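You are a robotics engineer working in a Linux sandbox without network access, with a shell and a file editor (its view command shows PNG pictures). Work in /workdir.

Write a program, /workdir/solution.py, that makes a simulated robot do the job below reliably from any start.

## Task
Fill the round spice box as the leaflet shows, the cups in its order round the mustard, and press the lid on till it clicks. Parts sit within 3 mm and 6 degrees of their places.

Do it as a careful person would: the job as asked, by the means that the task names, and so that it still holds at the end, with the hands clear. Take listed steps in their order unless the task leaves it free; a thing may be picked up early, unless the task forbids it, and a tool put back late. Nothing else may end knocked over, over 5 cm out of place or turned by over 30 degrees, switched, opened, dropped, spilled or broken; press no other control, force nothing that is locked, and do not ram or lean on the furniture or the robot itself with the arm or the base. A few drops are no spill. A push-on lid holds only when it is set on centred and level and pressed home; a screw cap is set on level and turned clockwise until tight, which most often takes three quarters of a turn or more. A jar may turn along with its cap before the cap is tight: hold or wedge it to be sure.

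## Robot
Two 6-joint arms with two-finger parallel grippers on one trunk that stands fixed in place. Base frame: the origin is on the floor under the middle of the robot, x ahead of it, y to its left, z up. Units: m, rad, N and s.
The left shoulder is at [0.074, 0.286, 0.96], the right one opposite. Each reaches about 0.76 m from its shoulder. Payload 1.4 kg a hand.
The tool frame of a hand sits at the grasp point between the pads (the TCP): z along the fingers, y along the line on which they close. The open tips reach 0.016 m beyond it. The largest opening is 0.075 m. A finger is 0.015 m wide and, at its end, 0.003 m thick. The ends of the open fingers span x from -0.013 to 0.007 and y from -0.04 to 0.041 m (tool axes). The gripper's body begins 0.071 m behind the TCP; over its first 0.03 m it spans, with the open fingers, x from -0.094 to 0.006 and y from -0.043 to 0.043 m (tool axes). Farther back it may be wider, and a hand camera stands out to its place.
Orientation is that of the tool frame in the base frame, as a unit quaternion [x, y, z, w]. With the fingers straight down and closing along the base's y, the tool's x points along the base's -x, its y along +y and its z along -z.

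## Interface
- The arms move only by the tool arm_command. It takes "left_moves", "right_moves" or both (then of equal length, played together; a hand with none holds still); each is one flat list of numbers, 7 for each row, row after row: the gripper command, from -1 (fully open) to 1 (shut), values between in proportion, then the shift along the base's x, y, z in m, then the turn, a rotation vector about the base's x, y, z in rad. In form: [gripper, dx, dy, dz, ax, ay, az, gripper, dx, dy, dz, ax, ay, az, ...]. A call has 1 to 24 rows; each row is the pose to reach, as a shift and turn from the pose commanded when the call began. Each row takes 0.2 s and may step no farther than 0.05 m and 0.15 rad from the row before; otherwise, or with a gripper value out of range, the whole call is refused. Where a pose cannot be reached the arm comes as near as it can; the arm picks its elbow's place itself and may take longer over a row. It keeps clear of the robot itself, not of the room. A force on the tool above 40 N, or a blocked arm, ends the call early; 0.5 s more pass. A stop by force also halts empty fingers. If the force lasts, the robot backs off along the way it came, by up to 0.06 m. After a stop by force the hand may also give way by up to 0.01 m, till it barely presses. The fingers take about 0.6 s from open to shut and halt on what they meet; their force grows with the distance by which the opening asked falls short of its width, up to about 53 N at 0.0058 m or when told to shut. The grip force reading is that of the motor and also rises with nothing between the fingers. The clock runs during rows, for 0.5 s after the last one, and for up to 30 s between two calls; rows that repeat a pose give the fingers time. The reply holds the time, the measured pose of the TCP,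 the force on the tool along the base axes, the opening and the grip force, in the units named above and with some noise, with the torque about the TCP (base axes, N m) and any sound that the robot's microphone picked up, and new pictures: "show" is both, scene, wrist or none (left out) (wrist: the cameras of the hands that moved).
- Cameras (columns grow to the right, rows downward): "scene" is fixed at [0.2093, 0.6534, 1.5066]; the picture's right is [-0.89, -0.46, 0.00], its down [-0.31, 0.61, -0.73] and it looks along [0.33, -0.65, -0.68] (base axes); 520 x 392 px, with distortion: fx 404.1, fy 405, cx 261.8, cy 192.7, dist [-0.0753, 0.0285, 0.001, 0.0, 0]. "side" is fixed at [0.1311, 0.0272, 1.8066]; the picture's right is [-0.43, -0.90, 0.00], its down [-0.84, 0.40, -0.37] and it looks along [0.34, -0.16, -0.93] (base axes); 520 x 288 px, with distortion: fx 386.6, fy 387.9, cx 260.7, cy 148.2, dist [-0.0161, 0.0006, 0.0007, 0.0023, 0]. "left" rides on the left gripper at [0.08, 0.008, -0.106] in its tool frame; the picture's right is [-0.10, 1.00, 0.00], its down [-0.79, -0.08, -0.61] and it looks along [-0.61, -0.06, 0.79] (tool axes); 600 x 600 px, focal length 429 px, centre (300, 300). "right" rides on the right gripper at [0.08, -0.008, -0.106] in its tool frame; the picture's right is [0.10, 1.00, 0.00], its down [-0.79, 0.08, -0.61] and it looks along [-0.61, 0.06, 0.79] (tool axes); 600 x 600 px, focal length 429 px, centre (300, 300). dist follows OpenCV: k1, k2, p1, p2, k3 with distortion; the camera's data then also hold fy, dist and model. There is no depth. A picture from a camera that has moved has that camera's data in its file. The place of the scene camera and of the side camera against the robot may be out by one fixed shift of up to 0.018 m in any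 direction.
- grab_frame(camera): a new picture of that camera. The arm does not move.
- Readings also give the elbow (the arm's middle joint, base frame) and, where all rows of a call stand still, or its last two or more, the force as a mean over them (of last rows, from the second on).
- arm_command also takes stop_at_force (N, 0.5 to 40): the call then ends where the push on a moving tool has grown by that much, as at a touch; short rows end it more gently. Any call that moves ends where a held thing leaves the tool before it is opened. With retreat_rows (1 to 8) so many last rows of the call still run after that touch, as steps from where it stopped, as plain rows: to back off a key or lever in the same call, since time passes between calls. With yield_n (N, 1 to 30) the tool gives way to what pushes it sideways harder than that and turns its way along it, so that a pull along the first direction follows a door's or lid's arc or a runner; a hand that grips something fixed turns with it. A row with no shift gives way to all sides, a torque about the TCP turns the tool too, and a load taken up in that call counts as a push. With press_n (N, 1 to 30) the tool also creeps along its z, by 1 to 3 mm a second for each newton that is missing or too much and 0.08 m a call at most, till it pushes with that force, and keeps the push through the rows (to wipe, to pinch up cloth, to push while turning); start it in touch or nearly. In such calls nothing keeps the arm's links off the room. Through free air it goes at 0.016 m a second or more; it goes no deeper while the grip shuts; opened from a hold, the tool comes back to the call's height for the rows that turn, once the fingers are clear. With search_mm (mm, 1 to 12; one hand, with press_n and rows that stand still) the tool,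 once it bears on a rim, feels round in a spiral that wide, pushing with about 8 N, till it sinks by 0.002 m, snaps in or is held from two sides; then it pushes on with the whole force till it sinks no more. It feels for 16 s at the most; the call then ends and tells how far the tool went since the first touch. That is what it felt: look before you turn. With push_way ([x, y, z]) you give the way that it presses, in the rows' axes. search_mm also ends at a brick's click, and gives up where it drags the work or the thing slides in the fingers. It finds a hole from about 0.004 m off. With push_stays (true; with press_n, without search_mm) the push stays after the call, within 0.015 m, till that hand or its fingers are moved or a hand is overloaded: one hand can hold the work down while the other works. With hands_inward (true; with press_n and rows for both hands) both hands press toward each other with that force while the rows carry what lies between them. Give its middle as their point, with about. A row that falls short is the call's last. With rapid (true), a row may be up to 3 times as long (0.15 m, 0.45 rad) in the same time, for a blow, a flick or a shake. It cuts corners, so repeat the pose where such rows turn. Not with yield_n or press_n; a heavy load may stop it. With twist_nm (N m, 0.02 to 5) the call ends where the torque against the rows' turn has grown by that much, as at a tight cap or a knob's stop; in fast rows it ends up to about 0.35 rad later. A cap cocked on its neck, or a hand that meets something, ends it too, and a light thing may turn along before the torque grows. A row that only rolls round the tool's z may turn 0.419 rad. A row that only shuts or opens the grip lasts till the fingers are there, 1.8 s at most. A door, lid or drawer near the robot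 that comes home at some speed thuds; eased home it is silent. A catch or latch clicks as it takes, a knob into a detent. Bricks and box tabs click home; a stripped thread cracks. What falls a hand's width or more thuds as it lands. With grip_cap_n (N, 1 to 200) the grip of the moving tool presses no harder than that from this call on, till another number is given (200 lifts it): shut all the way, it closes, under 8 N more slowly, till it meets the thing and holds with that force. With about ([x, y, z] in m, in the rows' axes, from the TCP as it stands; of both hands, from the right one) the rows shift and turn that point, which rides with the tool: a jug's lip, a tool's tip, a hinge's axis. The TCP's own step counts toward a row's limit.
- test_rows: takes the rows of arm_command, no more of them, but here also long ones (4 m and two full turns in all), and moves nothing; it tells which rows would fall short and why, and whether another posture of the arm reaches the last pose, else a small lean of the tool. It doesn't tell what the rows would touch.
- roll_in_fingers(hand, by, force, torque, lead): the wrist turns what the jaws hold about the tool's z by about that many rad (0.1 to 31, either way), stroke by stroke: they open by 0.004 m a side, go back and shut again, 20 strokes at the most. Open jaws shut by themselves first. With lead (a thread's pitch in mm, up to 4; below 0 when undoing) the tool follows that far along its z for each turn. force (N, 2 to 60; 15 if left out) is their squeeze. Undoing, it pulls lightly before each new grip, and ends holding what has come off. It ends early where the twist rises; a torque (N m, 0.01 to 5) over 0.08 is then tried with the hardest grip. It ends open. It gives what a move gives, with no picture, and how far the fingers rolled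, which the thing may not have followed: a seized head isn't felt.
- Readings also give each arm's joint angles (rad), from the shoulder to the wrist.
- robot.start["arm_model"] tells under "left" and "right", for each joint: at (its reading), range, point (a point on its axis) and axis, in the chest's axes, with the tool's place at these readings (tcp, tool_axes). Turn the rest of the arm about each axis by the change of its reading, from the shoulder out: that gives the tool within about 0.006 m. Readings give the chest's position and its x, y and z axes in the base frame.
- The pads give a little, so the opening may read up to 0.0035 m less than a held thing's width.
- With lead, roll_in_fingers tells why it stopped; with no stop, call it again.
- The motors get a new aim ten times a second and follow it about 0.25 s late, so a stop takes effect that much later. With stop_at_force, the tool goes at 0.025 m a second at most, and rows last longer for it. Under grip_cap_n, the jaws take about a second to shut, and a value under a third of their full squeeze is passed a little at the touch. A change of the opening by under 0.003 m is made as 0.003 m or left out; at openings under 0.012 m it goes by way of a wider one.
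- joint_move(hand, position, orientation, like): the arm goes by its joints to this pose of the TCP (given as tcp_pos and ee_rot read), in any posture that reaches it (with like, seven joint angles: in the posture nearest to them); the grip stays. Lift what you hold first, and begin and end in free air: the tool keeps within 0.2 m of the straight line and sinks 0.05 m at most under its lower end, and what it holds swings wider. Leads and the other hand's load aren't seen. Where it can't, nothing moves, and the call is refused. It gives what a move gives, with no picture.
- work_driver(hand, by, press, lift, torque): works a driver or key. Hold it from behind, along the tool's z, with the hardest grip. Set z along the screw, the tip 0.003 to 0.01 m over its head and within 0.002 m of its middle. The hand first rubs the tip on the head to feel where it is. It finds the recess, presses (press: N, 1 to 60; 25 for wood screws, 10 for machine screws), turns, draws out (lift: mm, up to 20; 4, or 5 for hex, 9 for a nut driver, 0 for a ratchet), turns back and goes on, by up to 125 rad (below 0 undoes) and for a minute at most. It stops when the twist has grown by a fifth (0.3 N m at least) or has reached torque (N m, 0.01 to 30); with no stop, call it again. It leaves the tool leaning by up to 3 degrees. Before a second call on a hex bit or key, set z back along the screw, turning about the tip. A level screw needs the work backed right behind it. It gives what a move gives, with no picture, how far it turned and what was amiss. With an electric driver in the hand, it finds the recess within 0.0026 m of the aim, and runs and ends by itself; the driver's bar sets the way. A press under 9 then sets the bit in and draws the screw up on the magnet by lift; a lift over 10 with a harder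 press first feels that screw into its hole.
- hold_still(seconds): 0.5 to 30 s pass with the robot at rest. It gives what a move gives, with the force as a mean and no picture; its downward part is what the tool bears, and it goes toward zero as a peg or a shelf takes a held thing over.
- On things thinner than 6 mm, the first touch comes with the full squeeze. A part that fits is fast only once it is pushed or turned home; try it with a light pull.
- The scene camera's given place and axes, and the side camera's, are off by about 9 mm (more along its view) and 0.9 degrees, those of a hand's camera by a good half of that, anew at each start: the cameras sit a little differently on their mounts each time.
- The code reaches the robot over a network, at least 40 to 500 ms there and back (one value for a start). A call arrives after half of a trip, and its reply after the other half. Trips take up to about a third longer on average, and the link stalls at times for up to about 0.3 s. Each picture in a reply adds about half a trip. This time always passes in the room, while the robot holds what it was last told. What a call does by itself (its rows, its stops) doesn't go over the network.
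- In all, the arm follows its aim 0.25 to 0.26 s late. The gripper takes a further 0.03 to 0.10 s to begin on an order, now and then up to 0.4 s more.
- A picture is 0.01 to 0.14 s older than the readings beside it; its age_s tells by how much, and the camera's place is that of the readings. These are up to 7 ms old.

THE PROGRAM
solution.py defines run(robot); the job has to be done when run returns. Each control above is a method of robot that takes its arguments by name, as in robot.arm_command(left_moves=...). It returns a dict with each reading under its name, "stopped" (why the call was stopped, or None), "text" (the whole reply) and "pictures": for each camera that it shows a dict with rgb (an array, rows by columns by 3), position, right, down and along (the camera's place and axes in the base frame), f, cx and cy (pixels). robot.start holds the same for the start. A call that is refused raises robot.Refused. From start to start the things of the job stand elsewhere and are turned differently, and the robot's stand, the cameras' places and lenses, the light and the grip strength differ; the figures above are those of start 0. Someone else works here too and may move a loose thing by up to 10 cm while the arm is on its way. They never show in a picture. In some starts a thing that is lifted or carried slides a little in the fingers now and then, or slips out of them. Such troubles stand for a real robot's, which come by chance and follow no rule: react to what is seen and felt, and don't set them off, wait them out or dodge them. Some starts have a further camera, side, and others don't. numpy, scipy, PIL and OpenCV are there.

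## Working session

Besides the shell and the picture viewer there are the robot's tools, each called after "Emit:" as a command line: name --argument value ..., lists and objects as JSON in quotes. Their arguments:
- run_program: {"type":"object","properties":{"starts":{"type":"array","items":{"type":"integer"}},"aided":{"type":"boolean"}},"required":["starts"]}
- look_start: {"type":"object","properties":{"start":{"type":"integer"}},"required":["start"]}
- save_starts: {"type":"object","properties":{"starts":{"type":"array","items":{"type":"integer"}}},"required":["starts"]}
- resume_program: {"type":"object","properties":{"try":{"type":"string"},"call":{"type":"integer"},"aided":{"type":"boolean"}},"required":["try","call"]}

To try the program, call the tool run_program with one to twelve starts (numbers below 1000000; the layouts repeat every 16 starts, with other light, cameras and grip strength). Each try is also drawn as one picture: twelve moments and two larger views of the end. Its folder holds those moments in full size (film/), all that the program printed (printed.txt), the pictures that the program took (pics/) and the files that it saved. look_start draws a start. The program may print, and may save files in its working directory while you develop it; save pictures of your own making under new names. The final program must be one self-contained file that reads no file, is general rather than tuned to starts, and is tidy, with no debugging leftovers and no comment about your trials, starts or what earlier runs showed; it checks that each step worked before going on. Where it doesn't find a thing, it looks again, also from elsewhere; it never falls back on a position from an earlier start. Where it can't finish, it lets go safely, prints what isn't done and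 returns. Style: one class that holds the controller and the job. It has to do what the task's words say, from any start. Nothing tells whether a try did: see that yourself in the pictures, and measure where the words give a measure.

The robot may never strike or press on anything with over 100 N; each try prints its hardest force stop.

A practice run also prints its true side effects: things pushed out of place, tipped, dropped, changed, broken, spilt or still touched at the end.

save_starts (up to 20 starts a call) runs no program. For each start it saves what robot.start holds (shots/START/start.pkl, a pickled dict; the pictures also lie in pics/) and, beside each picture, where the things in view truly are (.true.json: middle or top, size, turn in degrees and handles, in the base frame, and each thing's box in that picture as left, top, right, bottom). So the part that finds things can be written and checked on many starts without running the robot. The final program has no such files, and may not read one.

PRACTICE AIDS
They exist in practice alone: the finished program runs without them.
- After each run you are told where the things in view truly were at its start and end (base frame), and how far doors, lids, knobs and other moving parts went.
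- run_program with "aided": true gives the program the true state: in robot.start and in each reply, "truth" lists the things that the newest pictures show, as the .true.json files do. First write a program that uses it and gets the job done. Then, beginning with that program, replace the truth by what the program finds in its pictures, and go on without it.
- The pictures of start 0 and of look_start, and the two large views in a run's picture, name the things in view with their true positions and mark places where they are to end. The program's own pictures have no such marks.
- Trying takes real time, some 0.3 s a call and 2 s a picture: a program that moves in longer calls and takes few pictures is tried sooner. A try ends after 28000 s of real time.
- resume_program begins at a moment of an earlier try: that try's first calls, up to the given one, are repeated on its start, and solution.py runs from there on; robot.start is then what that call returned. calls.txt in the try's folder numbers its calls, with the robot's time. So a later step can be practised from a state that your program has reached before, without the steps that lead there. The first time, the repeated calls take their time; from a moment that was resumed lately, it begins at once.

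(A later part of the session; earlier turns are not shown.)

Emit:
run_program --starts '[312,514,518,520,521,522,523,524,525,526,527,515]'

```text
start 312: the program ran to its end; ended at 1342 s after 584 calls; force stops 0; side effects: none; picture: runs/045_start312/film.png
truly, at the start (base frame, m): round spice box middle [0.548, -0.099, 0.764], turned -86.0 degrees; mustard cup middle [0.495, -0.366, 0.762], turned -90.0 degrees; turmeric cup middle [0.409, -0.267, 0.762], turned -90.0 degrees; chilli powder cup middle [0.494, -0.266, 0.762], turned -90.0 degrees; urad dal cup middle [0.579, -0.266, 0.762], turned -90.0 degrees; cumin cup middle [0.41, -0.467, 0.762], turned -90.0 degrees; fennel cup middle [0.495, -0.466, 0.762], turned -90.0 degrees; chana dal cup middle [0.41, -0.367, 0.762], turned -90.0 degrees; inner plate middle [0.441, 0.109, 0.755], turned -86.0 degrees; cinnamon stick middle [0.565, -0.341, 0.751], turned -90.0 degrees; cinnamon stick middle [0.565, -0.431, 0.751], turned -90.0 degrees; little spice spoon middle [0.625, -0.441, 0.754], turned -90.0 degrees; spice box lid middle [0.585, 0.252, 0.773], turned -86.0 degrees; blue tray middle [0.516, 0.183, 0.747], turned -86.0 degrees; navy tray middle [0.52, -0.366, 0.747], turned -90.0 degrees
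truly, at the end (base frame, m): round spice box middle [0.385, -0.098, 0.764], turned -91.0 degrees; mustard cup middle [0.384, -0.098, 0.762], turned -50.0 degrees; turmeric cup middle [0.424, -0.066, 0.762], turned -73.0 degrees; chilli powder cup middle [0.376, -0.048, 0.762], turned -9.0 degrees; urad dal cup middle [0.337, -0.08, 0.762], turned -110.0 degrees; cumin cup middle [0.346, -0.13, 0.762], turned -28.0 degrees; fennel cup middle [0.393, -0.148, 0.762], turned 17.0 degrees; chana dal cup middle [0.432, -0.116, 0.762], turned 59.0 degrees; inner plate middle [0.385, -0.098, 0.792], turned -52.0 degrees; cinnamon stick middle [0.565, -0.341, 0.751], turned -90.0 degrees; cinnamon stick middle [0.565, -0.431, 0.751], turned -90.0 degrees; little spice spoon middle [0.352, -0.122, 0.791], turned -57.0 degrees; spice box lid middle [0.585, 0.252, 0.773], turned -86.0 degrees; navy tray middle [0.52, -0.366, 0.747], turned -90.0 degrees; blue tray middle [0.516, 0.183, 0.747], turned -86.0 degrees
Stopped: the spoon will not go into its place. Not done: spoon, first stick, second stick, lid

start 514: the program ran to its end; ended at 1295 s after 517 calls; force stops 0; side effects: none; picture: runs/045_start514/film.png
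truly, at the start (base frame, m): round spice box middle [0.55, 0.004, 0.764], turned -74.0 degrees; mustard cup middle [0.495, -0.28, 0.762], turned -90.0 degrees; turmeric cup middle [0.41, -0.18, 0.762], turned -90.0 degrees; chilli powder cup middle [0.495, -0.18, 0.762], turned -90.0 degrees; urad dal cup middle [0.58, -0.18, 0.762], turned -90.0 degrees; cumin cup middle [0.41, -0.38, 0.762], turned -90.0 degrees; fennel cup middle [0.495, -0.38, 0.762], turned -90.0 degrees; chana dal cup middle [0.41, -0.28, 0.762], turned -90.0 degrees; inner plate middle [0.436, 0.258, 0.755], turned -93.0 degrees; cinnamon stick middle [0.565, -0.255, 0.751], turned -90.0 degrees; cinnamon stick middle [0.565, -0.345, 0.751], turned -90.0 degrees; little spice spoon middle [0.625, -0.355, 0.754], turned -90.0 degrees; spice box lid middle [0.595, 0.383, 0.773], turned -93.0 degrees; blue tray middle [0.518, 0.322, 0.747], turned -93.0 degrees; dishcloth middle [0.556, -0.596, 0.759], its own corners [[0.515, -0.574, 0.741], [0.511, -0.653, 0.747], [0.653, -0.644, 0.742], [0.7, -0.521, 0.741]], 27% lying open; navy tray middle [0.52, -0.28, 0.747], turned -90.0 degrees
truly, at the end (base frame, m): round spice box middle [0.418, 0.008, 0.764], turned -74.0 degrees; mustard cup middle [0.419, 0.007, 0.762], turned -57.0 degrees; turmeric cup middle [0.452, 0.045, 0.762], turned -80.0 degrees; chilli powder cup middle [0.403, 0.056, 0.762], turned -12.0 degrees; urad dal cup middle [0.369, 0.02, 0.762], turned -110.0 degrees; cumin cup middle [0.383, -0.029, 0.762], turned -34.0 degrees; fennel cup middle [0.434, -0.041, 0.762], turned 10.0 degrees; chana dal cup middle [0.467, -0.003, 0.762], turned 53.0 degrees; inner plate middle [0.417, 0.008, 0.792], turned -44.0 degrees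; cinnamon stick middle [0.407, 0.048, 0.792], turned -164.0 degrees; cinnamon stick middle [0.458, -0.001, 0.792], turned 76.0 degrees; little spice spoon middle [0.388, -0.022, 0.789], turned -41.0 degrees; spice box lid middle [0.418, 0.008, 0.803], turned -147.0 degrees; blue tray middle [0.518, 0.322, 0.747], turned -93.0 degrees; navy tray middle [0.52, -0.28, 0.747], turned -90.0 degrees; dishcloth middle [0.556, -0.596, 0.759], its own corners [[0.515, -0.574, 0.741], [0.511, -0.653, 0.747], [0.653, -0.644, 0.742], [0.7, -0.521, 0.741]], 27% lying open

start 518: the program ran to its end; ended at 1443 s after 633 calls; force stops 0; side effects: none; picture: runs/045_start518/film.png
truly, at the start (base frame, m): round spice box middle [0.547, -0.012, 0.764], turned -77.0 degrees; mustard cup middle [0.495, -0.317, 0.762], turned -89.0 degrees; turmeric cup middle [0.408, -0.219, 0.762], turned -89.0 degrees; chilli powder cup middle [0.493, -0.217, 0.762], turned -89.0 degrees; urad dal cup middle [0.578, -0.216, 0.762], turned -89.0 degrees; cumin cup middle [0.412, -0.419, 0.762], turned -89.0 degrees; fennel cup middle [0.497, -0.417, 0.762], turned -89.0 degrees; chana dal cup middle [0.41, -0.319, 0.762], turned -89.0 degrees; inner plate middle [0.438, 0.225, 0.755], turned -87.0 degrees; cinnamon stick middle [0.564, -0.291, 0.751], turned -89.0 degrees; cinnamon stick middle [0.566, -0.381, 0.751], turned -89.0 degrees; little spice spoon middle [0.626, -0.39, 0.754], turned -89.0 degrees; spice box lid middle [0.584, 0.366, 0.773], turned -87.0 degrees; dishcloth middle [0.556, -0.597, 0.759], its own corners [[0.514, -0.574, 0.741], [0.511, -0.653, 0.747], [0.653, -0.644, 0.742], [0.7, -0.522, 0.741]], 27% lying open; navy tray middle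 [0.52, -0.317, 0.747], turned -89.0 degrees; blue tray middle [0.514, 0.297, 0.747], turned -87.0 degrees
truly, at the end (base frame, m): round spice box middle [0.426, 0.009, 0.764], turned -77.0 degrees; mustard cup middle [0.425, 0.009, 0.762], turned -48.0 degrees; turmeric cup middle [0.459, 0.048, 0.762], turned -71.0 degrees; chilli powder cup middle [0.409, 0.056, 0.762], turned -4.0 degrees; urad dal cup middle [0.376, 0.019, 0.762], turned -101.0 degrees; cumin cup middle [0.393, -0.029, 0.762], turned -17.0 degrees; fennel cup middle [0.444, -0.038, 0.762], turned 20.0 degrees; chana dal cup middle [0.475, 0.0, 0.762], turned -107.0 degrees; inner plate middle [0.425, 0.008, 0.792], turned -41.0 degrees; cinnamon stick middle [0.411, 0.048, 0.792], turned 19.0 degrees; cinnamon stick middle [0.465, 0.001, 0.792], turned 79.0 degrees; little spice spoon middle [0.399, -0.023, 0.791], turned -39.0 degrees; spice box lid middle [0.426, 0.009, 0.803], turned -129.0 degrees; blue tray middle [0.514, 0.297, 0.747], turned -87.0 degrees; navy tray middle [0.52, -0.317, 0.747], turned -89.0 degrees; dishcloth middle [0.556, -0.597, 0.759], its own corners [[0.514, -0.574, 0.741], [0.511, -0.653, 0.747], [0.653, -0.644, 0.742], [0.7, -0.522, 0.741]], 27% lying open

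start 520: the program ran to its end; ended at 1374 s after 689 calls; force stops 0; side effects: none; picture: runs/045_start520/film.png
truly, at the start (base frame, m): round spice box middle [0.548, -0.099, 0.764], turned -86.0 degrees; mustard cup middle [0.495, -0.366, 0.762], turned -90.0 degrees; turmeric cup middle [0.409, -0.267, 0.762], turned -90.0 degrees; chilli powder cup middle [0.494, -0.266, 0.762], turned -90.0 degrees; urad dal cup middle [0.579, -0.266, 0.762], turned -90.0 degrees; cumin cup middle [0.41, -0.467, 0.762], turned -90.0 degrees; fennel cup middle [0.495, -0.466, 0.762], turned -90.0 degrees; chana dal cup middle [0.41, -0.367, 0.762], turned -90.0 degrees; inner plate middle [0.441, 0.109, 0.755], turned -86.0 degrees; cinnamon stick middle [0.565, -0.341, 0.751], turned -90.0 degrees; cinnamon stick middle [0.565, -0.431, 0.751], turned -90.0 degrees; little spice spoon middle [0.625, -0.441, 0.754], turned -90.0 degrees; spice box lid middle [0.585, 0.252, 0.773], turned -86.0 degrees; blue tray middle [0.516, 0.183, 0.747], turned -86.0 degrees; navy tray middle [0.52, -0.366, 0.747], turned -90.0 degrees
truly, at the end (base frame, m): round spice box middle [0.405, -0.116, 0.764], turned -91.0 degrees; mustard cup middle [0.404, -0.117, 0.762], turned -48.0 degrees; turmeric cup middle [0.439, -0.078, 0.762], turned -72.0 degrees; chilli powder cup middle [0.39, -0.066, 0.762], turned -2.0 degrees; urad dal cup middle [0.357, -0.104, 0.762], turned -111.0 degrees; cumin cup middle [0.37, -0.153, 0.762], turned -21.0 degrees; fennel cup middle [0.419, -0.164, 0.762], turned 14.0 degrees; chana dal cup middle [0.454, -0.129, 0.762], turned -115.0 degrees; inner plate middle [0.405, -0.115, 0.792], turned -45.0 degrees; cinnamon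 stick middle [0.395, -0.075, 0.792], turned 15.0 degrees; cinnamon stick middle [0.446, -0.127, 0.792], turned -104.0 degrees; little spice spoon middle [0.376, -0.144, 0.789], turned -45.0 degrees; spice box lid middle [0.405, -0.116, 0.803], turned -130.0 degrees; navy tray middle [0.52, -0.366, 0.747], turned -90.0 degrees; blue tray middle [0.516, 0.183, 0.747], turned -86.0 degrees

start 521: the program ran to its end; ended at 1065 s after 482 calls; force stops 0; side effects: none; picture: runs/045_start521/film.png
truly, at the start (base frame, m): round spice box middle [0.53, -0.041, 0.764], turned -91.0 degrees; mustard cup middle [0.494, -0.317, 0.762], turned -92.0 degrees; turmeric cup middle [0.412, -0.215, 0.762], turned -92.0 degrees; chilli powder cup middle [0.497, -0.217, 0.762], turned -92.0 degrees; urad dal cup middle [0.582, -0.219, 0.762], turned -92.0 degrees; cumin cup middle [0.406, -0.414, 0.762], turned -92.0 degrees; fennel cup middle [0.491, -0.417, 0.762], turned -92.0 degrees; chana dal cup middle [0.409, -0.314, 0.762], turned -92.0 degrees; inner plate middle [0.419, 0.174, 0.755], turned -92.0 degrees; cinnamon stick middle [0.565, -0.294, 0.751], turned -92.0 degrees; cinnamon stick middle [0.562, -0.384, 0.751], turned -92.0 degrees; little spice spoon middle [0.622, -0.395, 0.754], turned -92.0 degrees; spice box lid middle [0.577, 0.301, 0.773], turned -92.0 degrees; blue tray middle [0.501, 0.239, 0.747], turned -92.0 degrees; dishcloth middle [0.556, -0.647, 0.759], its own corners [[0.514, -0.624, 0.741], [0.511, -0.703, 0.747], [0.653, -0.694, 0.742], [0.7, -0.572, 0.741]], 27% lying open; navy tray middle [0.519, -0.317, 0.747], turned -92.0 degrees
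truly, at the end (base frame, m): round spice box middle [0.407, -0.035, 0.764], turned -93.0 degrees; mustard cup middle [0.407, -0.036, 0.762], turned -47.0 degrees; turmeric cup middle [0.443, 0.0, 0.762], turned -77.0 degrees; chilli powder cup middle [0.395, 0.013, 0.762], turned -10.0 degrees; urad dal cup middle [0.359, -0.022, 0.762], turned -116.0 degrees; cumin cup middle [0.371, -0.07, 0.762], turned -24.0 degrees; fennel cup middle [0.42, -0.084, 0.762], turned 15.0 degrees; chana dal cup middle [0.457, -0.049, 0.762], turned -125.0 degrees; inner plate middle [0.407, -0.035, 0.792], turned -47.0 degrees; cinnamon stick middle [0.399, 0.007, 0.792], turned 13.0 degrees; cinnamon stick middle [0.448, -0.047, 0.792], turned -107.0 degrees; little spice spoon middle [0.378, -0.063, 0.789], turned -47.0 degrees; spice box lid middle [0.407, -0.035, 0.803], turned -139.0 degrees; blue tray middle [0.501, 0.239, 0.747], turned -92.0 degrees; navy tray middle [0.519, -0.317, 0.747], turned -92.0 degrees; dishcloth middle [0.556, -0.647, 0.759], its own corners [[0.514, -0.624, 0.741], [0.511, -0.703, 0.747], [0.653, -0.694, 0.742], [0.7, -0.572, 0.741]], 27% lying open

start 522: the program ran to its end; ended at 1206 s after 558 calls; force stops 0; side effects: none; picture: runs/045_start522/film.png
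truly, at the start (base frame, m): round spice box middle [0.539, -0.007, 0.764], turned -101.0 degrees; mustard cup middle [0.49, -0.287, 0.762], turned -90.0 degrees; turmeric cup middle [0.404, -0.188, 0.762], turned -90.0 degrees; chilli powder cup middle [0.489, -0.187, 0.762], turned -90.0 degrees; urad dal cup middle [0.574, -0.187, 0.762], turned -90.0 degrees; cumin cup middle [0.405, -0.388, 0.762], turned -90.0 degrees; fennel cup middle [0.49, -0.387, 0.762], turned -90.0 degrees; chana dal cup middle [0.405, -0.288, 0.762], turned -90.0 degrees; inner plate middle [0.429, 0.243, 0.755], turned -88.0 degrees; cinnamon stick middle [0.56, -0.262, 0.751], turned -90.0 degrees; cinnamon stick middle [0.56, -0.352, 0.751], turned -90.0 degrees; little spice spoon middle [0.62, -0.362, 0.754], turned -90.0 degrees; spice box lid middle [0.579, 0.379, 0.773], turned -88.0 degrees; blue tray middle [0.507, 0.313, 0.747], turned -88.0 degrees; dishcloth middle [0.556, -0.596, 0.759], its own corners [[0.515, -0.574, 0.741], [0.511, -0.653, 0.747], [0.653, -0.644, 0.742], [0.7, -0.521, 0.741]], 27% lying open; navy tray middle [0.515, -0.287, 0.747], turned -90.0 degrees
truly, at the end (base frame, m): round spice box middle [0.414, -0.002, 0.764], turned -98.0 degrees; mustard cup middle [0.414, -0.003, 0.762], turned -58.0 degrees; turmeric cup middle [0.446, 0.036, 0.762], turned -77.0 degrees; chilli powder cup middle [0.396, 0.046, 0.762], turned -10.0 degrees; urad dal cup middle [0.365, 0.008, 0.762], turned -112.0 degrees; cumin cup middle [0.381, -0.04, 0.762], turned -32.0 degrees; fennel cup middle [0.429, -0.049, 0.762], turned 15.0 degrees; chana dal cup middle [0.463, -0.012, 0.762], turned -123.0 degrees; inner plate middle [0.414, -0.002, 0.792],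 turned -42.0 degrees; cinnamon stick middle [0.401, 0.037, 0.792], turned -162.0 degrees; cinnamon stick middle [0.455, -0.012, 0.792], turned 79.0 degrees; little spice spoon middle [0.387, -0.033, 0.789], turned -41.0 degrees; spice box lid middle [0.414, -0.002, 0.803], turned -141.0 degrees; blue tray middle [0.507, 0.313, 0.747], turned -88.0 degrees; navy tray middle [0.515, -0.287, 0.747], turned -90.0 degrees; dishcloth middle [0.556, -0.596, 0.759], its own corners [[0.515, -0.574, 0.741], [0.511, -0.653, 0.747], [0.653, -0.644, 0.742], [0.7, -0.521, 0.741]], 27% lying open

start 523: the program ran to its end; ended at 1104 s after 546 calls; force stops 0; side effects: none; picture: runs/045_start523/film.png
truly, at the start (base frame, m): round spice box middle [0.53, 0.049, 0.764], turned -77.0 degrees; mustard cup middle [0.495, -0.23, 0.762], turned -90.0 degrees; turmeric cup middle [0.41, -0.13, 0.762], turned -90.0 degrees; chilli powder cup middle [0.495, -0.13, 0.762], turned -90.0 degrees; urad dal cup middle [0.58, -0.13, 0.762], turned -90.0 degrees; cumin cup middle [0.41, -0.33, 0.762], turned -90.0 degrees; fennel cup middle [0.495, -0.33, 0.762], turned -90.0 degrees; chana dal cup middle [0.41, -0.23, 0.762], turned -90.0 degrees; inner plate middle [0.419, 0.278, 0.755], turned -91.0 degrees; cinnamon stick middle [0.565, -0.205, 0.751], turned -90.0 degrees; cinnamon stick middle [0.565, -0.295, 0.751], turned -90.0 degrees; little spice spoon middle [0.625, -0.305, 0.754], turned -90.0 degrees; spice box lid middle [0.575, 0.407, 0.773], turned -91.0 degrees; dishcloth middle [0.556, -0.547, 0.759], its own corners [[0.514, -0.524, 0.741], [0.511, -0.603, 0.747], [0.653, -0.594, 0.742], [0.7, -0.472, 0.741]], 27% lying open; blue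 tray middle [0.5, 0.344, 0.747], turned -91.0 degrees; navy tray middle [0.52, -0.23, 0.747], turned -90.0 degrees
truly, at the end (base frame, m): round spice box middle [0.395, 0.051, 0.764], turned -77.0 degrees; mustard cup middle [0.395, 0.051, 0.762], turned -53.0 degrees; turmeric cup middle [0.425, 0.091, 0.762], turned -75.0 degrees; chilli powder cup middle [0.375, 0.097, 0.762], turned -14.0 degrees; urad dal cup middle [0.345, 0.056, 0.762], turned -113.0 degrees; cumin cup middle [0.366, 0.01, 0.762], turned -29.0 degrees; fennel cup middle [0.416, 0.004, 0.762], turned 17.0 degrees; chana dal cup middle [0.446, 0.046, 0.762], turned -120.0 degrees; inner plate middle [0.395, 0.051, 0.792], turned -38.0 degrees; cinnamon stick middle [0.378, 0.089, 0.792], turned -159.0 degrees; cinnamon stick middle [0.438, 0.047, 0.792], turned -98.0 degrees; little spice spoon middle [0.37, 0.018, 0.789], turned -38.0 degrees; spice box lid middle [0.395, 0.051, 0.803], turned -140.0 degrees; blue tray middle [0.5, 0.344, 0.747], turned -91.0 degrees; navy tray middle [0.52, -0.23, 0.747], turned -90.0 degrees; dishcloth middle [0.556, -0.547, 0.759], its own corners [[0.514, -0.524, 0.741], [0.511, -0.603, 0.747], [0.653, -0.594, 0.742], [0.7, -0.472, 0.741]], 27% lying open

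start 524: the program ran to its end; ended at 1463 s after 606 calls; force stops 0; side effects: none; picture: runs/045_start524/film.png
truly, at the start (base frame, m): round spice box middle [0.542, 0.007, 0.764], turned -59.0 degrees; mustard cup middle [0.492, -0.301, 0.762], turned -87.0 degrees; turmeric cup middle [0.401, -0.206, 0.762], turned -87.0 degrees; chilli powder cup middle [0.486, -0.201, 0.762], turned -87.0 degrees; urad dal cup middle [0.571, -0.196, 0.762], turned -87.0 degrees; cumin cup middle [0.413, -0.405, 0.762], turned -87.0 degrees; fennel cup middle [0.497, -0.401, 0.762], turned -87.0 degrees; chana dal cup middle [0.407, -0.306, 0.762], turned -87.0 degrees; inner plate middle [0.427, 0.249, 0.755], turned -93.0 degrees; cinnamon stick middle [0.56, -0.272, 0.751], turned -87.0 degrees; cinnamon stick middle [0.565, -0.362, 0.751], turned -87.0 degrees; little spice spoon middle [0.626, -0.368, 0.754], turned -87.0 degrees; spice box lid middle [0.589, 0.371, 0.773], turned -93.0 degrees; dishcloth middle [0.556, -0.597, 0.759], its own corners [[0.514, -0.574, 0.741], [0.511, -0.653, 0.747], [0.653, -0.644, 0.742], [0.7, -0.522, 0.741]], 27% lying open; navy tray middle [0.517, -0.299, 0.747], turned -87.0 degrees; blue tray middle [0.511, 0.312, 0.747], turned -93.0 degrees
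truly, at the end (base frame, m): round spice box middle [0.434, 0.009, 0.764], turned -59.0 degrees; mustard cup middle [0.434, 0.008, 0.762], turned -46.0 degrees; turmeric cup middle [0.468, 0.047, 0.762], turned -69.0 degrees; chilli powder cup middle [0.419, 0.057, 0.762], turned -8.0 degrees; urad dal cup middle [0.385, 0.019, 0.762], turned -106.0 degrees; cumin cup middle [0.401, -0.028, 0.762], turned -22.0 degrees; fennel cup middle [0.451, -0.038, 0.762], turned 22.0 degrees; chana dal cup middle [0.484, -0.001, 0.762], turned -113.0 degrees; inner plate middle [0.435, 0.01, 0.792], turned -42.0 degrees; cinnamon stick middle [0.423, 0.05, 0.792], turned -165.0 degrees; cinnamon stick middle [0.476, 0.001, 0.792], turned 79.0 degrees; little spice spoon middle [0.407, -0.021, 0.789], turned -44.0 degrees; spice box lid middle [0.434, 0.009, 0.803], turned -145.0 degrees; blue tray middle [0.511, 0.312, 0.747], turned -93.0 degrees; navy tray middle [0.517, -0.299, 0.747], turned -87.0 degrees; dishcloth middle [0.556, -0.597, 0.759], its own corners [[0.514, -0.574, 0.741], [0.511, -0.653, 0.747], [0.653, -0.644, 0.742], [0.7, -0.522, 0.741]], 27% lying open

start 525: the program ran to its end; ended at 1087 s after 514 calls; force stops 0; side effects: none; picture: runs/045_start525/film.png
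truly, at the start (base frame, m): round spice box middle [0.529, 0.054, 0.764], turned -72.0 degrees; mustard cup middle [0.494, -0.243, 0.762], turned -87.0 degrees; turmeric cup middle [0.405, -0.147, 0.762], turned -87.0 degrees; chilli powder cup middle [0.49, -0.143, 0.762], turned -87.0 degrees; urad dal cup middle [0.575, -0.14, 0.762], turned -87.0 degrees; cumin cup middle [0.414, -0.347, 0.762], turned -87.0 degrees; fennel cup middle [0.499, -0.343, 0.762], turned -87.0 degrees; chana dal cup middle [0.409, -0.247, 0.762], turned -87.0 degrees; inner plate middle [0.443, 0.289, 0.755], turned -89.0 degrees; cinnamon stick middle [0.563, -0.215, 0.751], turned -87.0 degrees; cinnamon stick middle [0.567, -0.305, 0.751], turned -87.0 degrees; little spice spoon middle [0.628, -0.312, 0.754], turned -87.0 degrees; spice box lid middle [0.594, 0.425, 0.773], turned -89.0 degrees; dishcloth middle [0.556, -0.547, 0.759], its own corners [[0.514, -0.524, 0.741], [0.511, -0.603, 0.747], [0.653, -0.594, 0.742], [0.7, -0.472, 0.741]], 27% lying open; blue tray middle [0.521, 0.359, 0.747], turned -89.0 degrees; navy tray middle [0.519, -0.242, 0.747], turned -87.0 degrees
truly, at the end (base frame, m): round spice box middle [0.441, 0.044, 0.764], turned -72.0 degrees; mustard cup middle [0.441, 0.045, 0.762], turned -49.0 degrees; turmeric cup middle [0.471, 0.086, 0.762], turned -86.0 degrees; chilli powder cup middle [0.42, 0.09, 0.762], turned -11.0 degrees; urad dal cup middle [0.391, 0.049, 0.762], turned -108.0 degrees; cumin cup middle [0.412, 0.003, 0.762], turned -25.0 degrees; fennel cup middle [0.463, -0.001, 0.762], turned 12.0 degrees; chana dal cup middle [0.491, 0.039, 0.762], turned -123.0 degrees; inner plate middle [0.441, 0.045, 0.792], turned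 -36.0 degrees; cinnamon stick middle [0.425, 0.083, 0.792], turned -154.0 degrees; cinnamon stick middle [0.484, 0.042, 0.792], turned 85.0 degrees; little spice spoon middle [0.418, 0.011, 0.789], turned -37.0 degrees; spice box lid middle [0.441, 0.044, 0.803], turned -132.0 degrees; navy tray middle [0.519, -0.242, 0.747], turned -87.0 degrees; blue tray middle [0.521, 0.359, 0.747], turned -89.0 degrees; dishcloth middle [0.556, -0.547, 0.759], its own corners [[0.514, -0.524, 0.741], [0.511, -0.603, 0.747], [0.653, -0.594, 0.742], [0.7, -0.472, 0.741]], 27% lying open

start 526: the program ran to its end; ended at 1303 s after 614 calls; force stops 0; side effects: none; picture: runs/045_start526/film.png
truly, at the start (base frame, m): round spice box middle [0.522, 0.093, 0.764], turned -90.0 degrees; mustard cup middle [0.495, -0.18, 0.762], turned -90.0 degrees; turmeric cup middle [0.41, -0.08, 0.762], turned -90.0 degrees; chilli powder cup middle [0.495, -0.08, 0.762], turned -90.0 degrees; urad dal cup middle [0.58, -0.08, 0.762], turned -90.0 degrees; cumin cup middle [0.41, -0.28, 0.762], turned -90.0 degrees; fennel cup middle [0.495, -0.28, 0.762], turned -90.0 degrees; chana dal cup middle [0.41, -0.18, 0.762], turned -90.0 degrees; inner plate middle [0.422, 0.311, 0.755], turned -92.0 degrees; cinnamon stick middle [0.565, -0.155, 0.751], turned -90.0 degrees; cinnamon stick middle [0.565, -0.245, 0.751], turned -90.0 degrees; little spice spoon middle [0.625, -0.255, 0.754], turned -90.0 degrees; spice box lid middle [0.581, 0.437, 0.773], turned -92.0 degrees; dishcloth middle [0.556, -0.497, 0.759], its own corners [[0.514, -0.474, 0.741], [0.511, -0.553, 0.747], [0.653, -0.544, 0.742], [0.7, -0.422, 0.741]], 27% lying open; blue tray middle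 [0.505, 0.376, 0.747], turned -92.0 degrees; navy tray middle [0.52, -0.18, 0.747], turned -90.0 degrees
truly, at the end (base frame, m): round spice box middle [0.433, 0.094, 0.764], turned -91.0 degrees; mustard cup middle [0.433, 0.095, 0.762], turned -57.0 degrees; turmeric cup middle [0.46, 0.137, 0.762], turned -79.0 degrees; chilli powder cup middle [0.411, 0.139, 0.762], turned -26.0 degrees; urad dal cup middle [0.383, 0.098, 0.762], turned -109.0 degrees; cumin cup middle [0.406, 0.053, 0.762], turned -41.0 degrees; fennel cup middle [0.456, 0.05, 0.762], turned 13.0 degrees; chana dal cup middle [0.484, 0.092, 0.762], turned -118.0 degrees; inner plate middle [0.433, 0.094, 0.792], turned -33.0 degrees; cinnamon stick middle [0.414, 0.131, 0.792], turned -154.0 degrees; cinnamon stick middle [0.475, 0.093, 0.792], turned -93.0 degrees; little spice spoon middle [0.411, 0.06, 0.789], turned -34.0 degrees; spice box lid middle [0.433, 0.094, 0.803], turned -133.0 degrees; blue tray middle [0.505, 0.376, 0.747], turned -92.0 degrees; navy tray middle [0.52, -0.18, 0.747], turned -90.0 degrees; dishcloth middle [0.556, -0.497, 0.759], its own corners [[0.514, -0.474, 0.741], [0.511, -0.553, 0.747], [0.653, -0.544, 0.742], [0.7, -0.422, 0.741]], 27% lying open

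start 527: the program ran to its end; ended at 1136 s after 522 calls; force stops 0; side effects: none; picture: runs/045_start527/film.png
truly, at the start (base frame, m): round spice box middle [0.55, 0.007, 0.764], turned -91.0 degrees; mustard cup middle [0.489, -0.269, 0.762], turned -92.0 degrees; turmeric cup middle [0.408, -0.166, 0.762], turned -92.0 degrees; chilli powder cup middle [0.493, -0.17, 0.762], turned -92.0 degrees; urad dal cup middle [0.578, -0.173, 0.762], turned -92.0 degrees; cumin cup middle [0.4, -0.366, 0.762], turned -92.0 degrees; fennel cup middle [0.485, -0.369, 0.762], turned -92.0 degrees; chana dal cup middle [0.404, -0.266, 0.762], turned -92.0 degrees; inner plate middle [0.429, 0.25, 0.755], turned -95.0 degrees; cinnamon stick middle [0.56, -0.247, 0.751], turned -92.0 degrees; cinnamon stick middle [0.557, -0.337, 0.751], turned -92.0 degrees; little spice spoon middle [0.616, -0.349, 0.754], turned -92.0 degrees; spice box lid middle [0.593, 0.369, 0.773], turned -95.0 degrees; dishcloth middle [0.556, -0.597, 0.759], its own corners [[0.514, -0.574, 0.741], [0.511, -0.653, 0.747], [0.653, -0.644, 0.742], [0.7, -0.522, 0.741]], 27% lying open; navy tray middle [0.514, -0.27, 0.747], turned -92.0 degrees; blue tray middle [0.514, 0.312, 0.747], turned -95.0 degrees
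truly, at the end (base frame, m): round spice box middle [0.415, 0.011, 0.764], turned -93.0 degrees; mustard cup middle [0.415, 0.012, 0.762], turned -57.0 degrees; turmeric cup middle [0.448, 0.048, 0.762], turned -75.0 degrees; chilli powder cup middle [0.4, 0.059, 0.762], turned -14.0 degrees; urad dal cup middle [0.366, 0.022, 0.762], turned -110.0 degrees; cumin cup middle [0.381, -0.026, 0.762], turned -29.0 degrees; fennel cup middle [0.431, -0.038, 0.762], turned 16.0 degrees; chana dal cup middle [0.465, 0.0, 0.762], turned -120.0 degrees; inner plate middle [0.416, 0.011, 0.792], turned -44.0 degrees; cinnamon stick middle [0.405, 0.053, 0.792], turned -165.0 degrees; cinnamon stick middle [0.456, 0.003, 0.792], turned 76.0 degrees; little spice spoon middle [0.387, -0.02, 0.789], turned -43.0 degrees; spice box lid middle [0.415, 0.011, 0.803], turned -147.0 degrees; blue tray middle [0.514, 0.312, 0.747], turned -95.0 degrees; navy tray middle [0.514, -0.27, 0.747], turned -92.0 degrees; dishcloth middle [0.556, -0.597, 0.759], its own corners [[0.514, -0.574, 0.741], [0.511, -0.653, 0.747], [0.653, -0.644, 0.742], [0.7, -0.522, 0.741]], 27% lying open

start 515: the program ran to its end; ended at 1377 s after 646 calls; force stops 0; side effects: none; picture: runs/045_start515/film.png
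truly, at the start (base frame, m): round spice box middle [0.523, 0.056, 0.764], turned -91.0 degrees; mustard cup middle [0.495, -0.23, 0.762], turned -90.0 degrees; turmeric cup middle [0.41, -0.13, 0.762], turned -90.0 degrees; chilli powder cup middle [0.495, -0.13, 0.762], turned -90.0 degrees; urad dal cup middle [0.58, -0.13, 0.762], turned -90.0 degrees; cumin cup middle [0.41, -0.33, 0.762], turned -90.0 degrees; fennel cup middle [0.495, -0.33, 0.762], turned -90.0 degrees; chana dal cup middle [0.41, -0.23, 0.762], turned -90.0 degrees; inner plate middle [0.421, 0.287, 0.755], turned -92.0 degrees; cinnamon stick middle [0.565, -0.205, 0.751], turned -90.0 degrees; cinnamon stick middle [0.565, -0.295, 0.751], turned -90.0 degrees; little spice spoon middle [0.625, -0.305, 0.754], turned -90.0 degrees; spice box lid middle [0.579, 0.414, 0.773], turned -92.0 degrees; dishcloth middle [0.556, -0.547, 0.759], its own corners [[0.514, -0.524, 0.741], [0.511, -0.603, 0.747], [0.653, -0.594, 0.742], [0.7, -0.472, 0.741]], 27% lying open; blue tray middle [0.503, 0.352, 0.747], turned -92.0 degrees; navy tray middle [0.52, -0.23, 0.747], turned -90.0 degrees
truly, at the end (base frame, m): round spice box middle [0.427, 0.053, 0.764], turned -89.0 degrees; mustard cup middle [0.426, 0.052, 0.762], turned -50.0 degrees; turmeric cup middle [0.455, 0.093, 0.762], turned -71.0 degrees; chilli powder cup middle [0.405, 0.098, 0.762], turned -13.0 degrees; urad dal cup middle [0.376, 0.058, 0.762], turned -110.0 degrees; cumin cup middle [0.397, 0.01, 0.762], turned -26.0 degrees; fennel cup middle [0.449, 0.008, 0.762], turned 20.0 degrees; chana dal cup middle [0.477, 0.048, 0.762], turned -126.0 degrees; inner plate middle [0.427, 0.053, 0.792], turned -35.0 degrees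; cinnamon stick middle [0.41, 0.092, 0.792], turned -155.0 degrees; cinnamon stick middle [0.469, 0.05, 0.792], turned 85.0 degrees; little spice spoon middle [0.402, 0.019, 0.789], turned -36.0 degrees; spice box lid middle [0.427, 0.053, 0.803], turned -136.0 degrees; blue tray middle [0.503, 0.352, 0.747], turned -92.0 degrees; navy tray middle [0.52, -0.23, 0.747], turned -90.0 degrees; dishcloth middle [0.556, -0.547, 0.759], its own corners [[0.514, -0.524, 0.741], [0.511, -0.603, 0.747], [0.653, -0.594, 0.742], [0.7, -0.472, 0.741]], 27% lying open
```

```bash
cd /workdir; f(){ sed -n '/PICK spoon try 1/,/PICK first/p' runs/045_start$1/dbg.txt | sed -E 's/( [0-9.]+\/[0-9.]+) (\[[^]]*\])\[[^]]*\]/\1 \2/g; s/\]\[[^]]*\]/]/g; s/ +/ /g; s/plate 0[^]]*\]//' | grep -v 'notice plate\|notice second\|plate True' | cut -c1-110; }; f 312 | head -42; echo; f 518 | head -48
```

```text
386 PICK spoon try 1 [665.5 -437.8 772.8] t 803.1
386 plan op 0.0155 tilt -23 lean -26 leeway 20.6
390 at [0.8 0.5 45.0] spoon 0.85/0.70 [-0.4 -1.2 -1.6] Fz 1
392 at [-0.7 1.0 41.8] spoon 0.84/0.68 [0.7 0.5 -0.6] Fz 0
394 at [-1.8 0.5 21.3] spoon 0.82/0.80 [0.5 -1.0 -2.8] Fz -1
396 at [-1.9 0.3 2.4] spoon 0.84/0.88 [0.9 1.5 -2.0] Fz 1
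398 at [-1.2 -0.2 0.1] spoon 0.80/0.84 [-0.5 -1.2 -0.5] Fz 0
400 fingers 0 0.0081 39.9
405 at [-4.0 -4.5 26.0] spoon 0.93/0.63 [0.0 -0.2 0.6]  Fz 0
407 at [-0.4 0.6 22.3] spoon 0.93/0.62 [-0.0 -0.0 1.1]  Fz -0
409 at [-0.6 -0.5 9.0]  Fz 1
411 at [-0.5 -0.5 1.8]  Fz 0
413 fingers 0.0155 0.0143 0.0
414 TOUCH [-0.4 0.0 -0.0] held [-0.2 0.3 -1.8]  spoon 0.95/1.00 [0.1 0.2 -0.0] Fz -0
415 fingers 0.0155 0.0143 0.1
418 notice spoon 0 False 0.74 0.72 0.71 0.67 0.65 0.64 0.63
420 notice spoon 0 False 0.79 0.79 0.79 0.71 0.68 0.61 0.59
422 notice spoon 0 False 0.73 0.71 0.71 0.68 0.67 0.66 0.66
424 notice spoon 1 True 0.76 0.75 0.73 0.72 0.71 0.68 0.64
426 notice spoon 1 True 0.79 0.73 0.72 0.71 0.71 0.71 0.69
426 PICK spoon try 2 [391.5 -116.0 813.0] t 909.1
426 plan op 0.021 tilt -25 lean -1 leeway 73.1
429 at [-2.2 -1.2 36.4] spoon 0.61/1.00 [2.0 1.8 4.2] Fz 1
431 at [-1.5 -0.8 17.5] spoon 0.71/1.00 [0.4 0.3 1.1] Fz 0
433 at [-1.3 0.1 -2.2] spoon 0.70/0.95 [0.8 -0.7 1.4] Fz 1
435 at [-1.0 -0.7 -2.1] spoon 0.72/0.95 [-0.4 0.3 0.9] Fz 0
437 at [0.2 -0.3 -2.6] spoon 0.68/0.98 [-0.4 0.6 2.3] Fz 0
439 at [-0.2 -0.1 0.0] spoon 0.68/0.98 [-0.0 -0.1 -0.1] Fz 1
441 fingers 0 0.0 0.1
442 fingers 0.021 0.0211 0.0
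446 notice spoon 0 False 0.78 0.71 0.69 0.69 0.68 0.68 0.67
448 notice spoon 1 True 0.80 0.80 0.74 0.74 0.65 0.62 0.59
448 PICK spoon try 3 [388.5 -117.9 821.2] t 967.1
448 plan op 0.0155 tilt -25 lean -0 leeway 73.1
451 at [-3.2 -2.5 41.7] spoon 0.69/0.87 [4.5 2.9 0.6] Fz 0
453 at [-0.5 -1.8 42.1] spoon 0.63/0.85 [0.3 0.7 -2.0] Fz 0
455 at [-0.8 -3.8 17.9] spoon 0.75/0.77 [-0.7 3.0 0.3] Fz -1
457 at [-1.0 1.9 21.2] spoon 0.70/0.83 [1.0 -1.9 -1.3] Fz 0
459 at [-2.2 1.7 5.0] spoon 0.71/0.78 [1.2 -1.6 -2.8] Fz 0
461 at [-0.9 0.3 1.6] spoon 0.66/0.76 [0.7 -0.1 -0.6] Fz -0
463 fingers 0 0.0 0.1
464 fingers 0.0155 0.0159 0.0

400 PICK spoon try 1 [617.6 -387.1 752.1] t 943.5
400 plan op 0.021 tilt -25 lean -11 leeway 11.1
405 at [1.9 3.6 40.6] spoon 0.92/0.89 [-1.3 -2.6 0.6] Fz 1
407 at [0.5 2.2 40.3] spoon 0.90/1.00 [-0.4 -1.7 0.2] Fz -0
409 at [1.7 0.6 21.7] spoon 0.89/1.00 [-0.2 0.2 0.1] Fz 0
411 at [2.1 -0.3 3.0] spoon 0.84/1.00 [-0.4 0.4 -1.0] Fz 0
413 at [1.7 -0.8 2.2] spoon 0.85/1.00 [0.3 1.7 -0.3] Fz 0
415 at [-1.4 -0.7 -0.8] spoon 0.82/1.00 [-0.2 -0.1 0.1] Fz 1
417 fingers 0 0.0082 36.8
422 at [-0.6 4.4 21.8] spoon 0.92/0.61 [-0.0 -0.3 2.0]  Fz 1
424 at [1.0 0.5 21.5] spoon 0.94/0.61 [0.0 0.1 0.1]  Fz 1
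426 at [0.5 -0.5 7.9]  Fz 1
428 at [0.5 -0.3 1.5]  Fz 1
430 fingers 0.0155 0.0127 0.1
431 TOUCH [0.4 -0.3 -0.0] held [0.0 0.3 -1.9]  spoon 0.92/0.89 [0.3 0.2 -0.0] Fz 1
432 fingers 0 0.0082 28.1
434 at [0.5 -0.1 1.8]  Fz -0
436 fingers 0.0155 0.0143 0.1
437 TOUCH [0.2 -0.2 -0.0] held [-0.0 0.2 -1.9]  spoon 0.93/1.00 [0.3 0.1 -0.0] Fz 1
438 fingers 0.0155 0.0143 0.1
442 plate False [1.8 -2.4 -0.1] wall 0.57/1.00 
442 notice spoon 1 True 0.73 0.70 0.66 0.61 0.61 0.60 0.56
442 packed spoon False [5.6 -0.7 -0.2] 
444 notice spoon 1 True 0.87 0.86 0.83 0.72 0.68 0.68 0.66
444 PICK spoon try 2 [382.0 -29.1 794.2] t 1048.9
444 plan op 0.021 tilt -24 lean -0 leeway 63.5
447 at [1.3 -3.7 40.7] spoon 0.57/1.00 [-1.9 4.0 0.1] Fz 0
449 at [1.4 -1.5 18.7] spoon 0.53/1.00 [-0.6 0.5 0.6] Fz 1
451 at [-0.4 -0.6 16.5] spoon 0.52/1.00 [-0.0 -0.2 0.2] Fz -1
453 at [-0.0 -0.2 1.9] spoon 0.52/1.00 [0.3 -0.3 -0.1] Fz 0
455 LOST spoon 0.44/0.94 [0.0 0.2 1.7]
455 at [1.5 0.9 1.5] spoon 0.47/0.94 [-0.1 0.2 2.0] Fz 1
457 at [0.1 -0.2 -5.1] spoon 0.50/0.98 [-0.1 0.5 5.2] Fz 2
459 at [0.5 -0.3 -1.4] spoon 0.49/1.00 [0.1 -0.2 0.7] Fz 1
461 fingers 0 0.0082 35.5
465 at [3.3 -2.2 21.7] spoon 0.82/0.34 [-0.1 -0.4 -4.0]  Fz -0
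467 at [0.8 -3.0 19.2] spoon 0.81/0.34 [0.1 0.1 0.3]  Fz -0
469 at [-0.8 -0.4 18.5] spoon 0.79/0.34 [-0.1 -0.0 -0.2]  Fz 1
471 at [1.1 0.7 11.2]  Fz 1
473 at [0.1 0.3 2.5]  Fz -0
475 at [-1.4 0.5 1.3]  Fz 1
477 at [0.3 -0.1 2.6]  Fz 1
479 fingers 0.0155 0.015 0.1
480 TOUCH [1.8 1.0 0.0] held [0.9 0.7 -2.5]  spoon 0.67/0.76 [0.5 0.9 0.0] Fz 0
481 fingers 0 0.008 35.2
483 at [0.4 -0.2 0.5]  Fz 2
485 fingers 0.0155 0.016 0.1
486 TOUCH [1.6 0.7 -0.0] held [1.4 0.8 -0.4]  spoon 0.66/0.82 [1.3 0.8 -0.0] Fz 0
```

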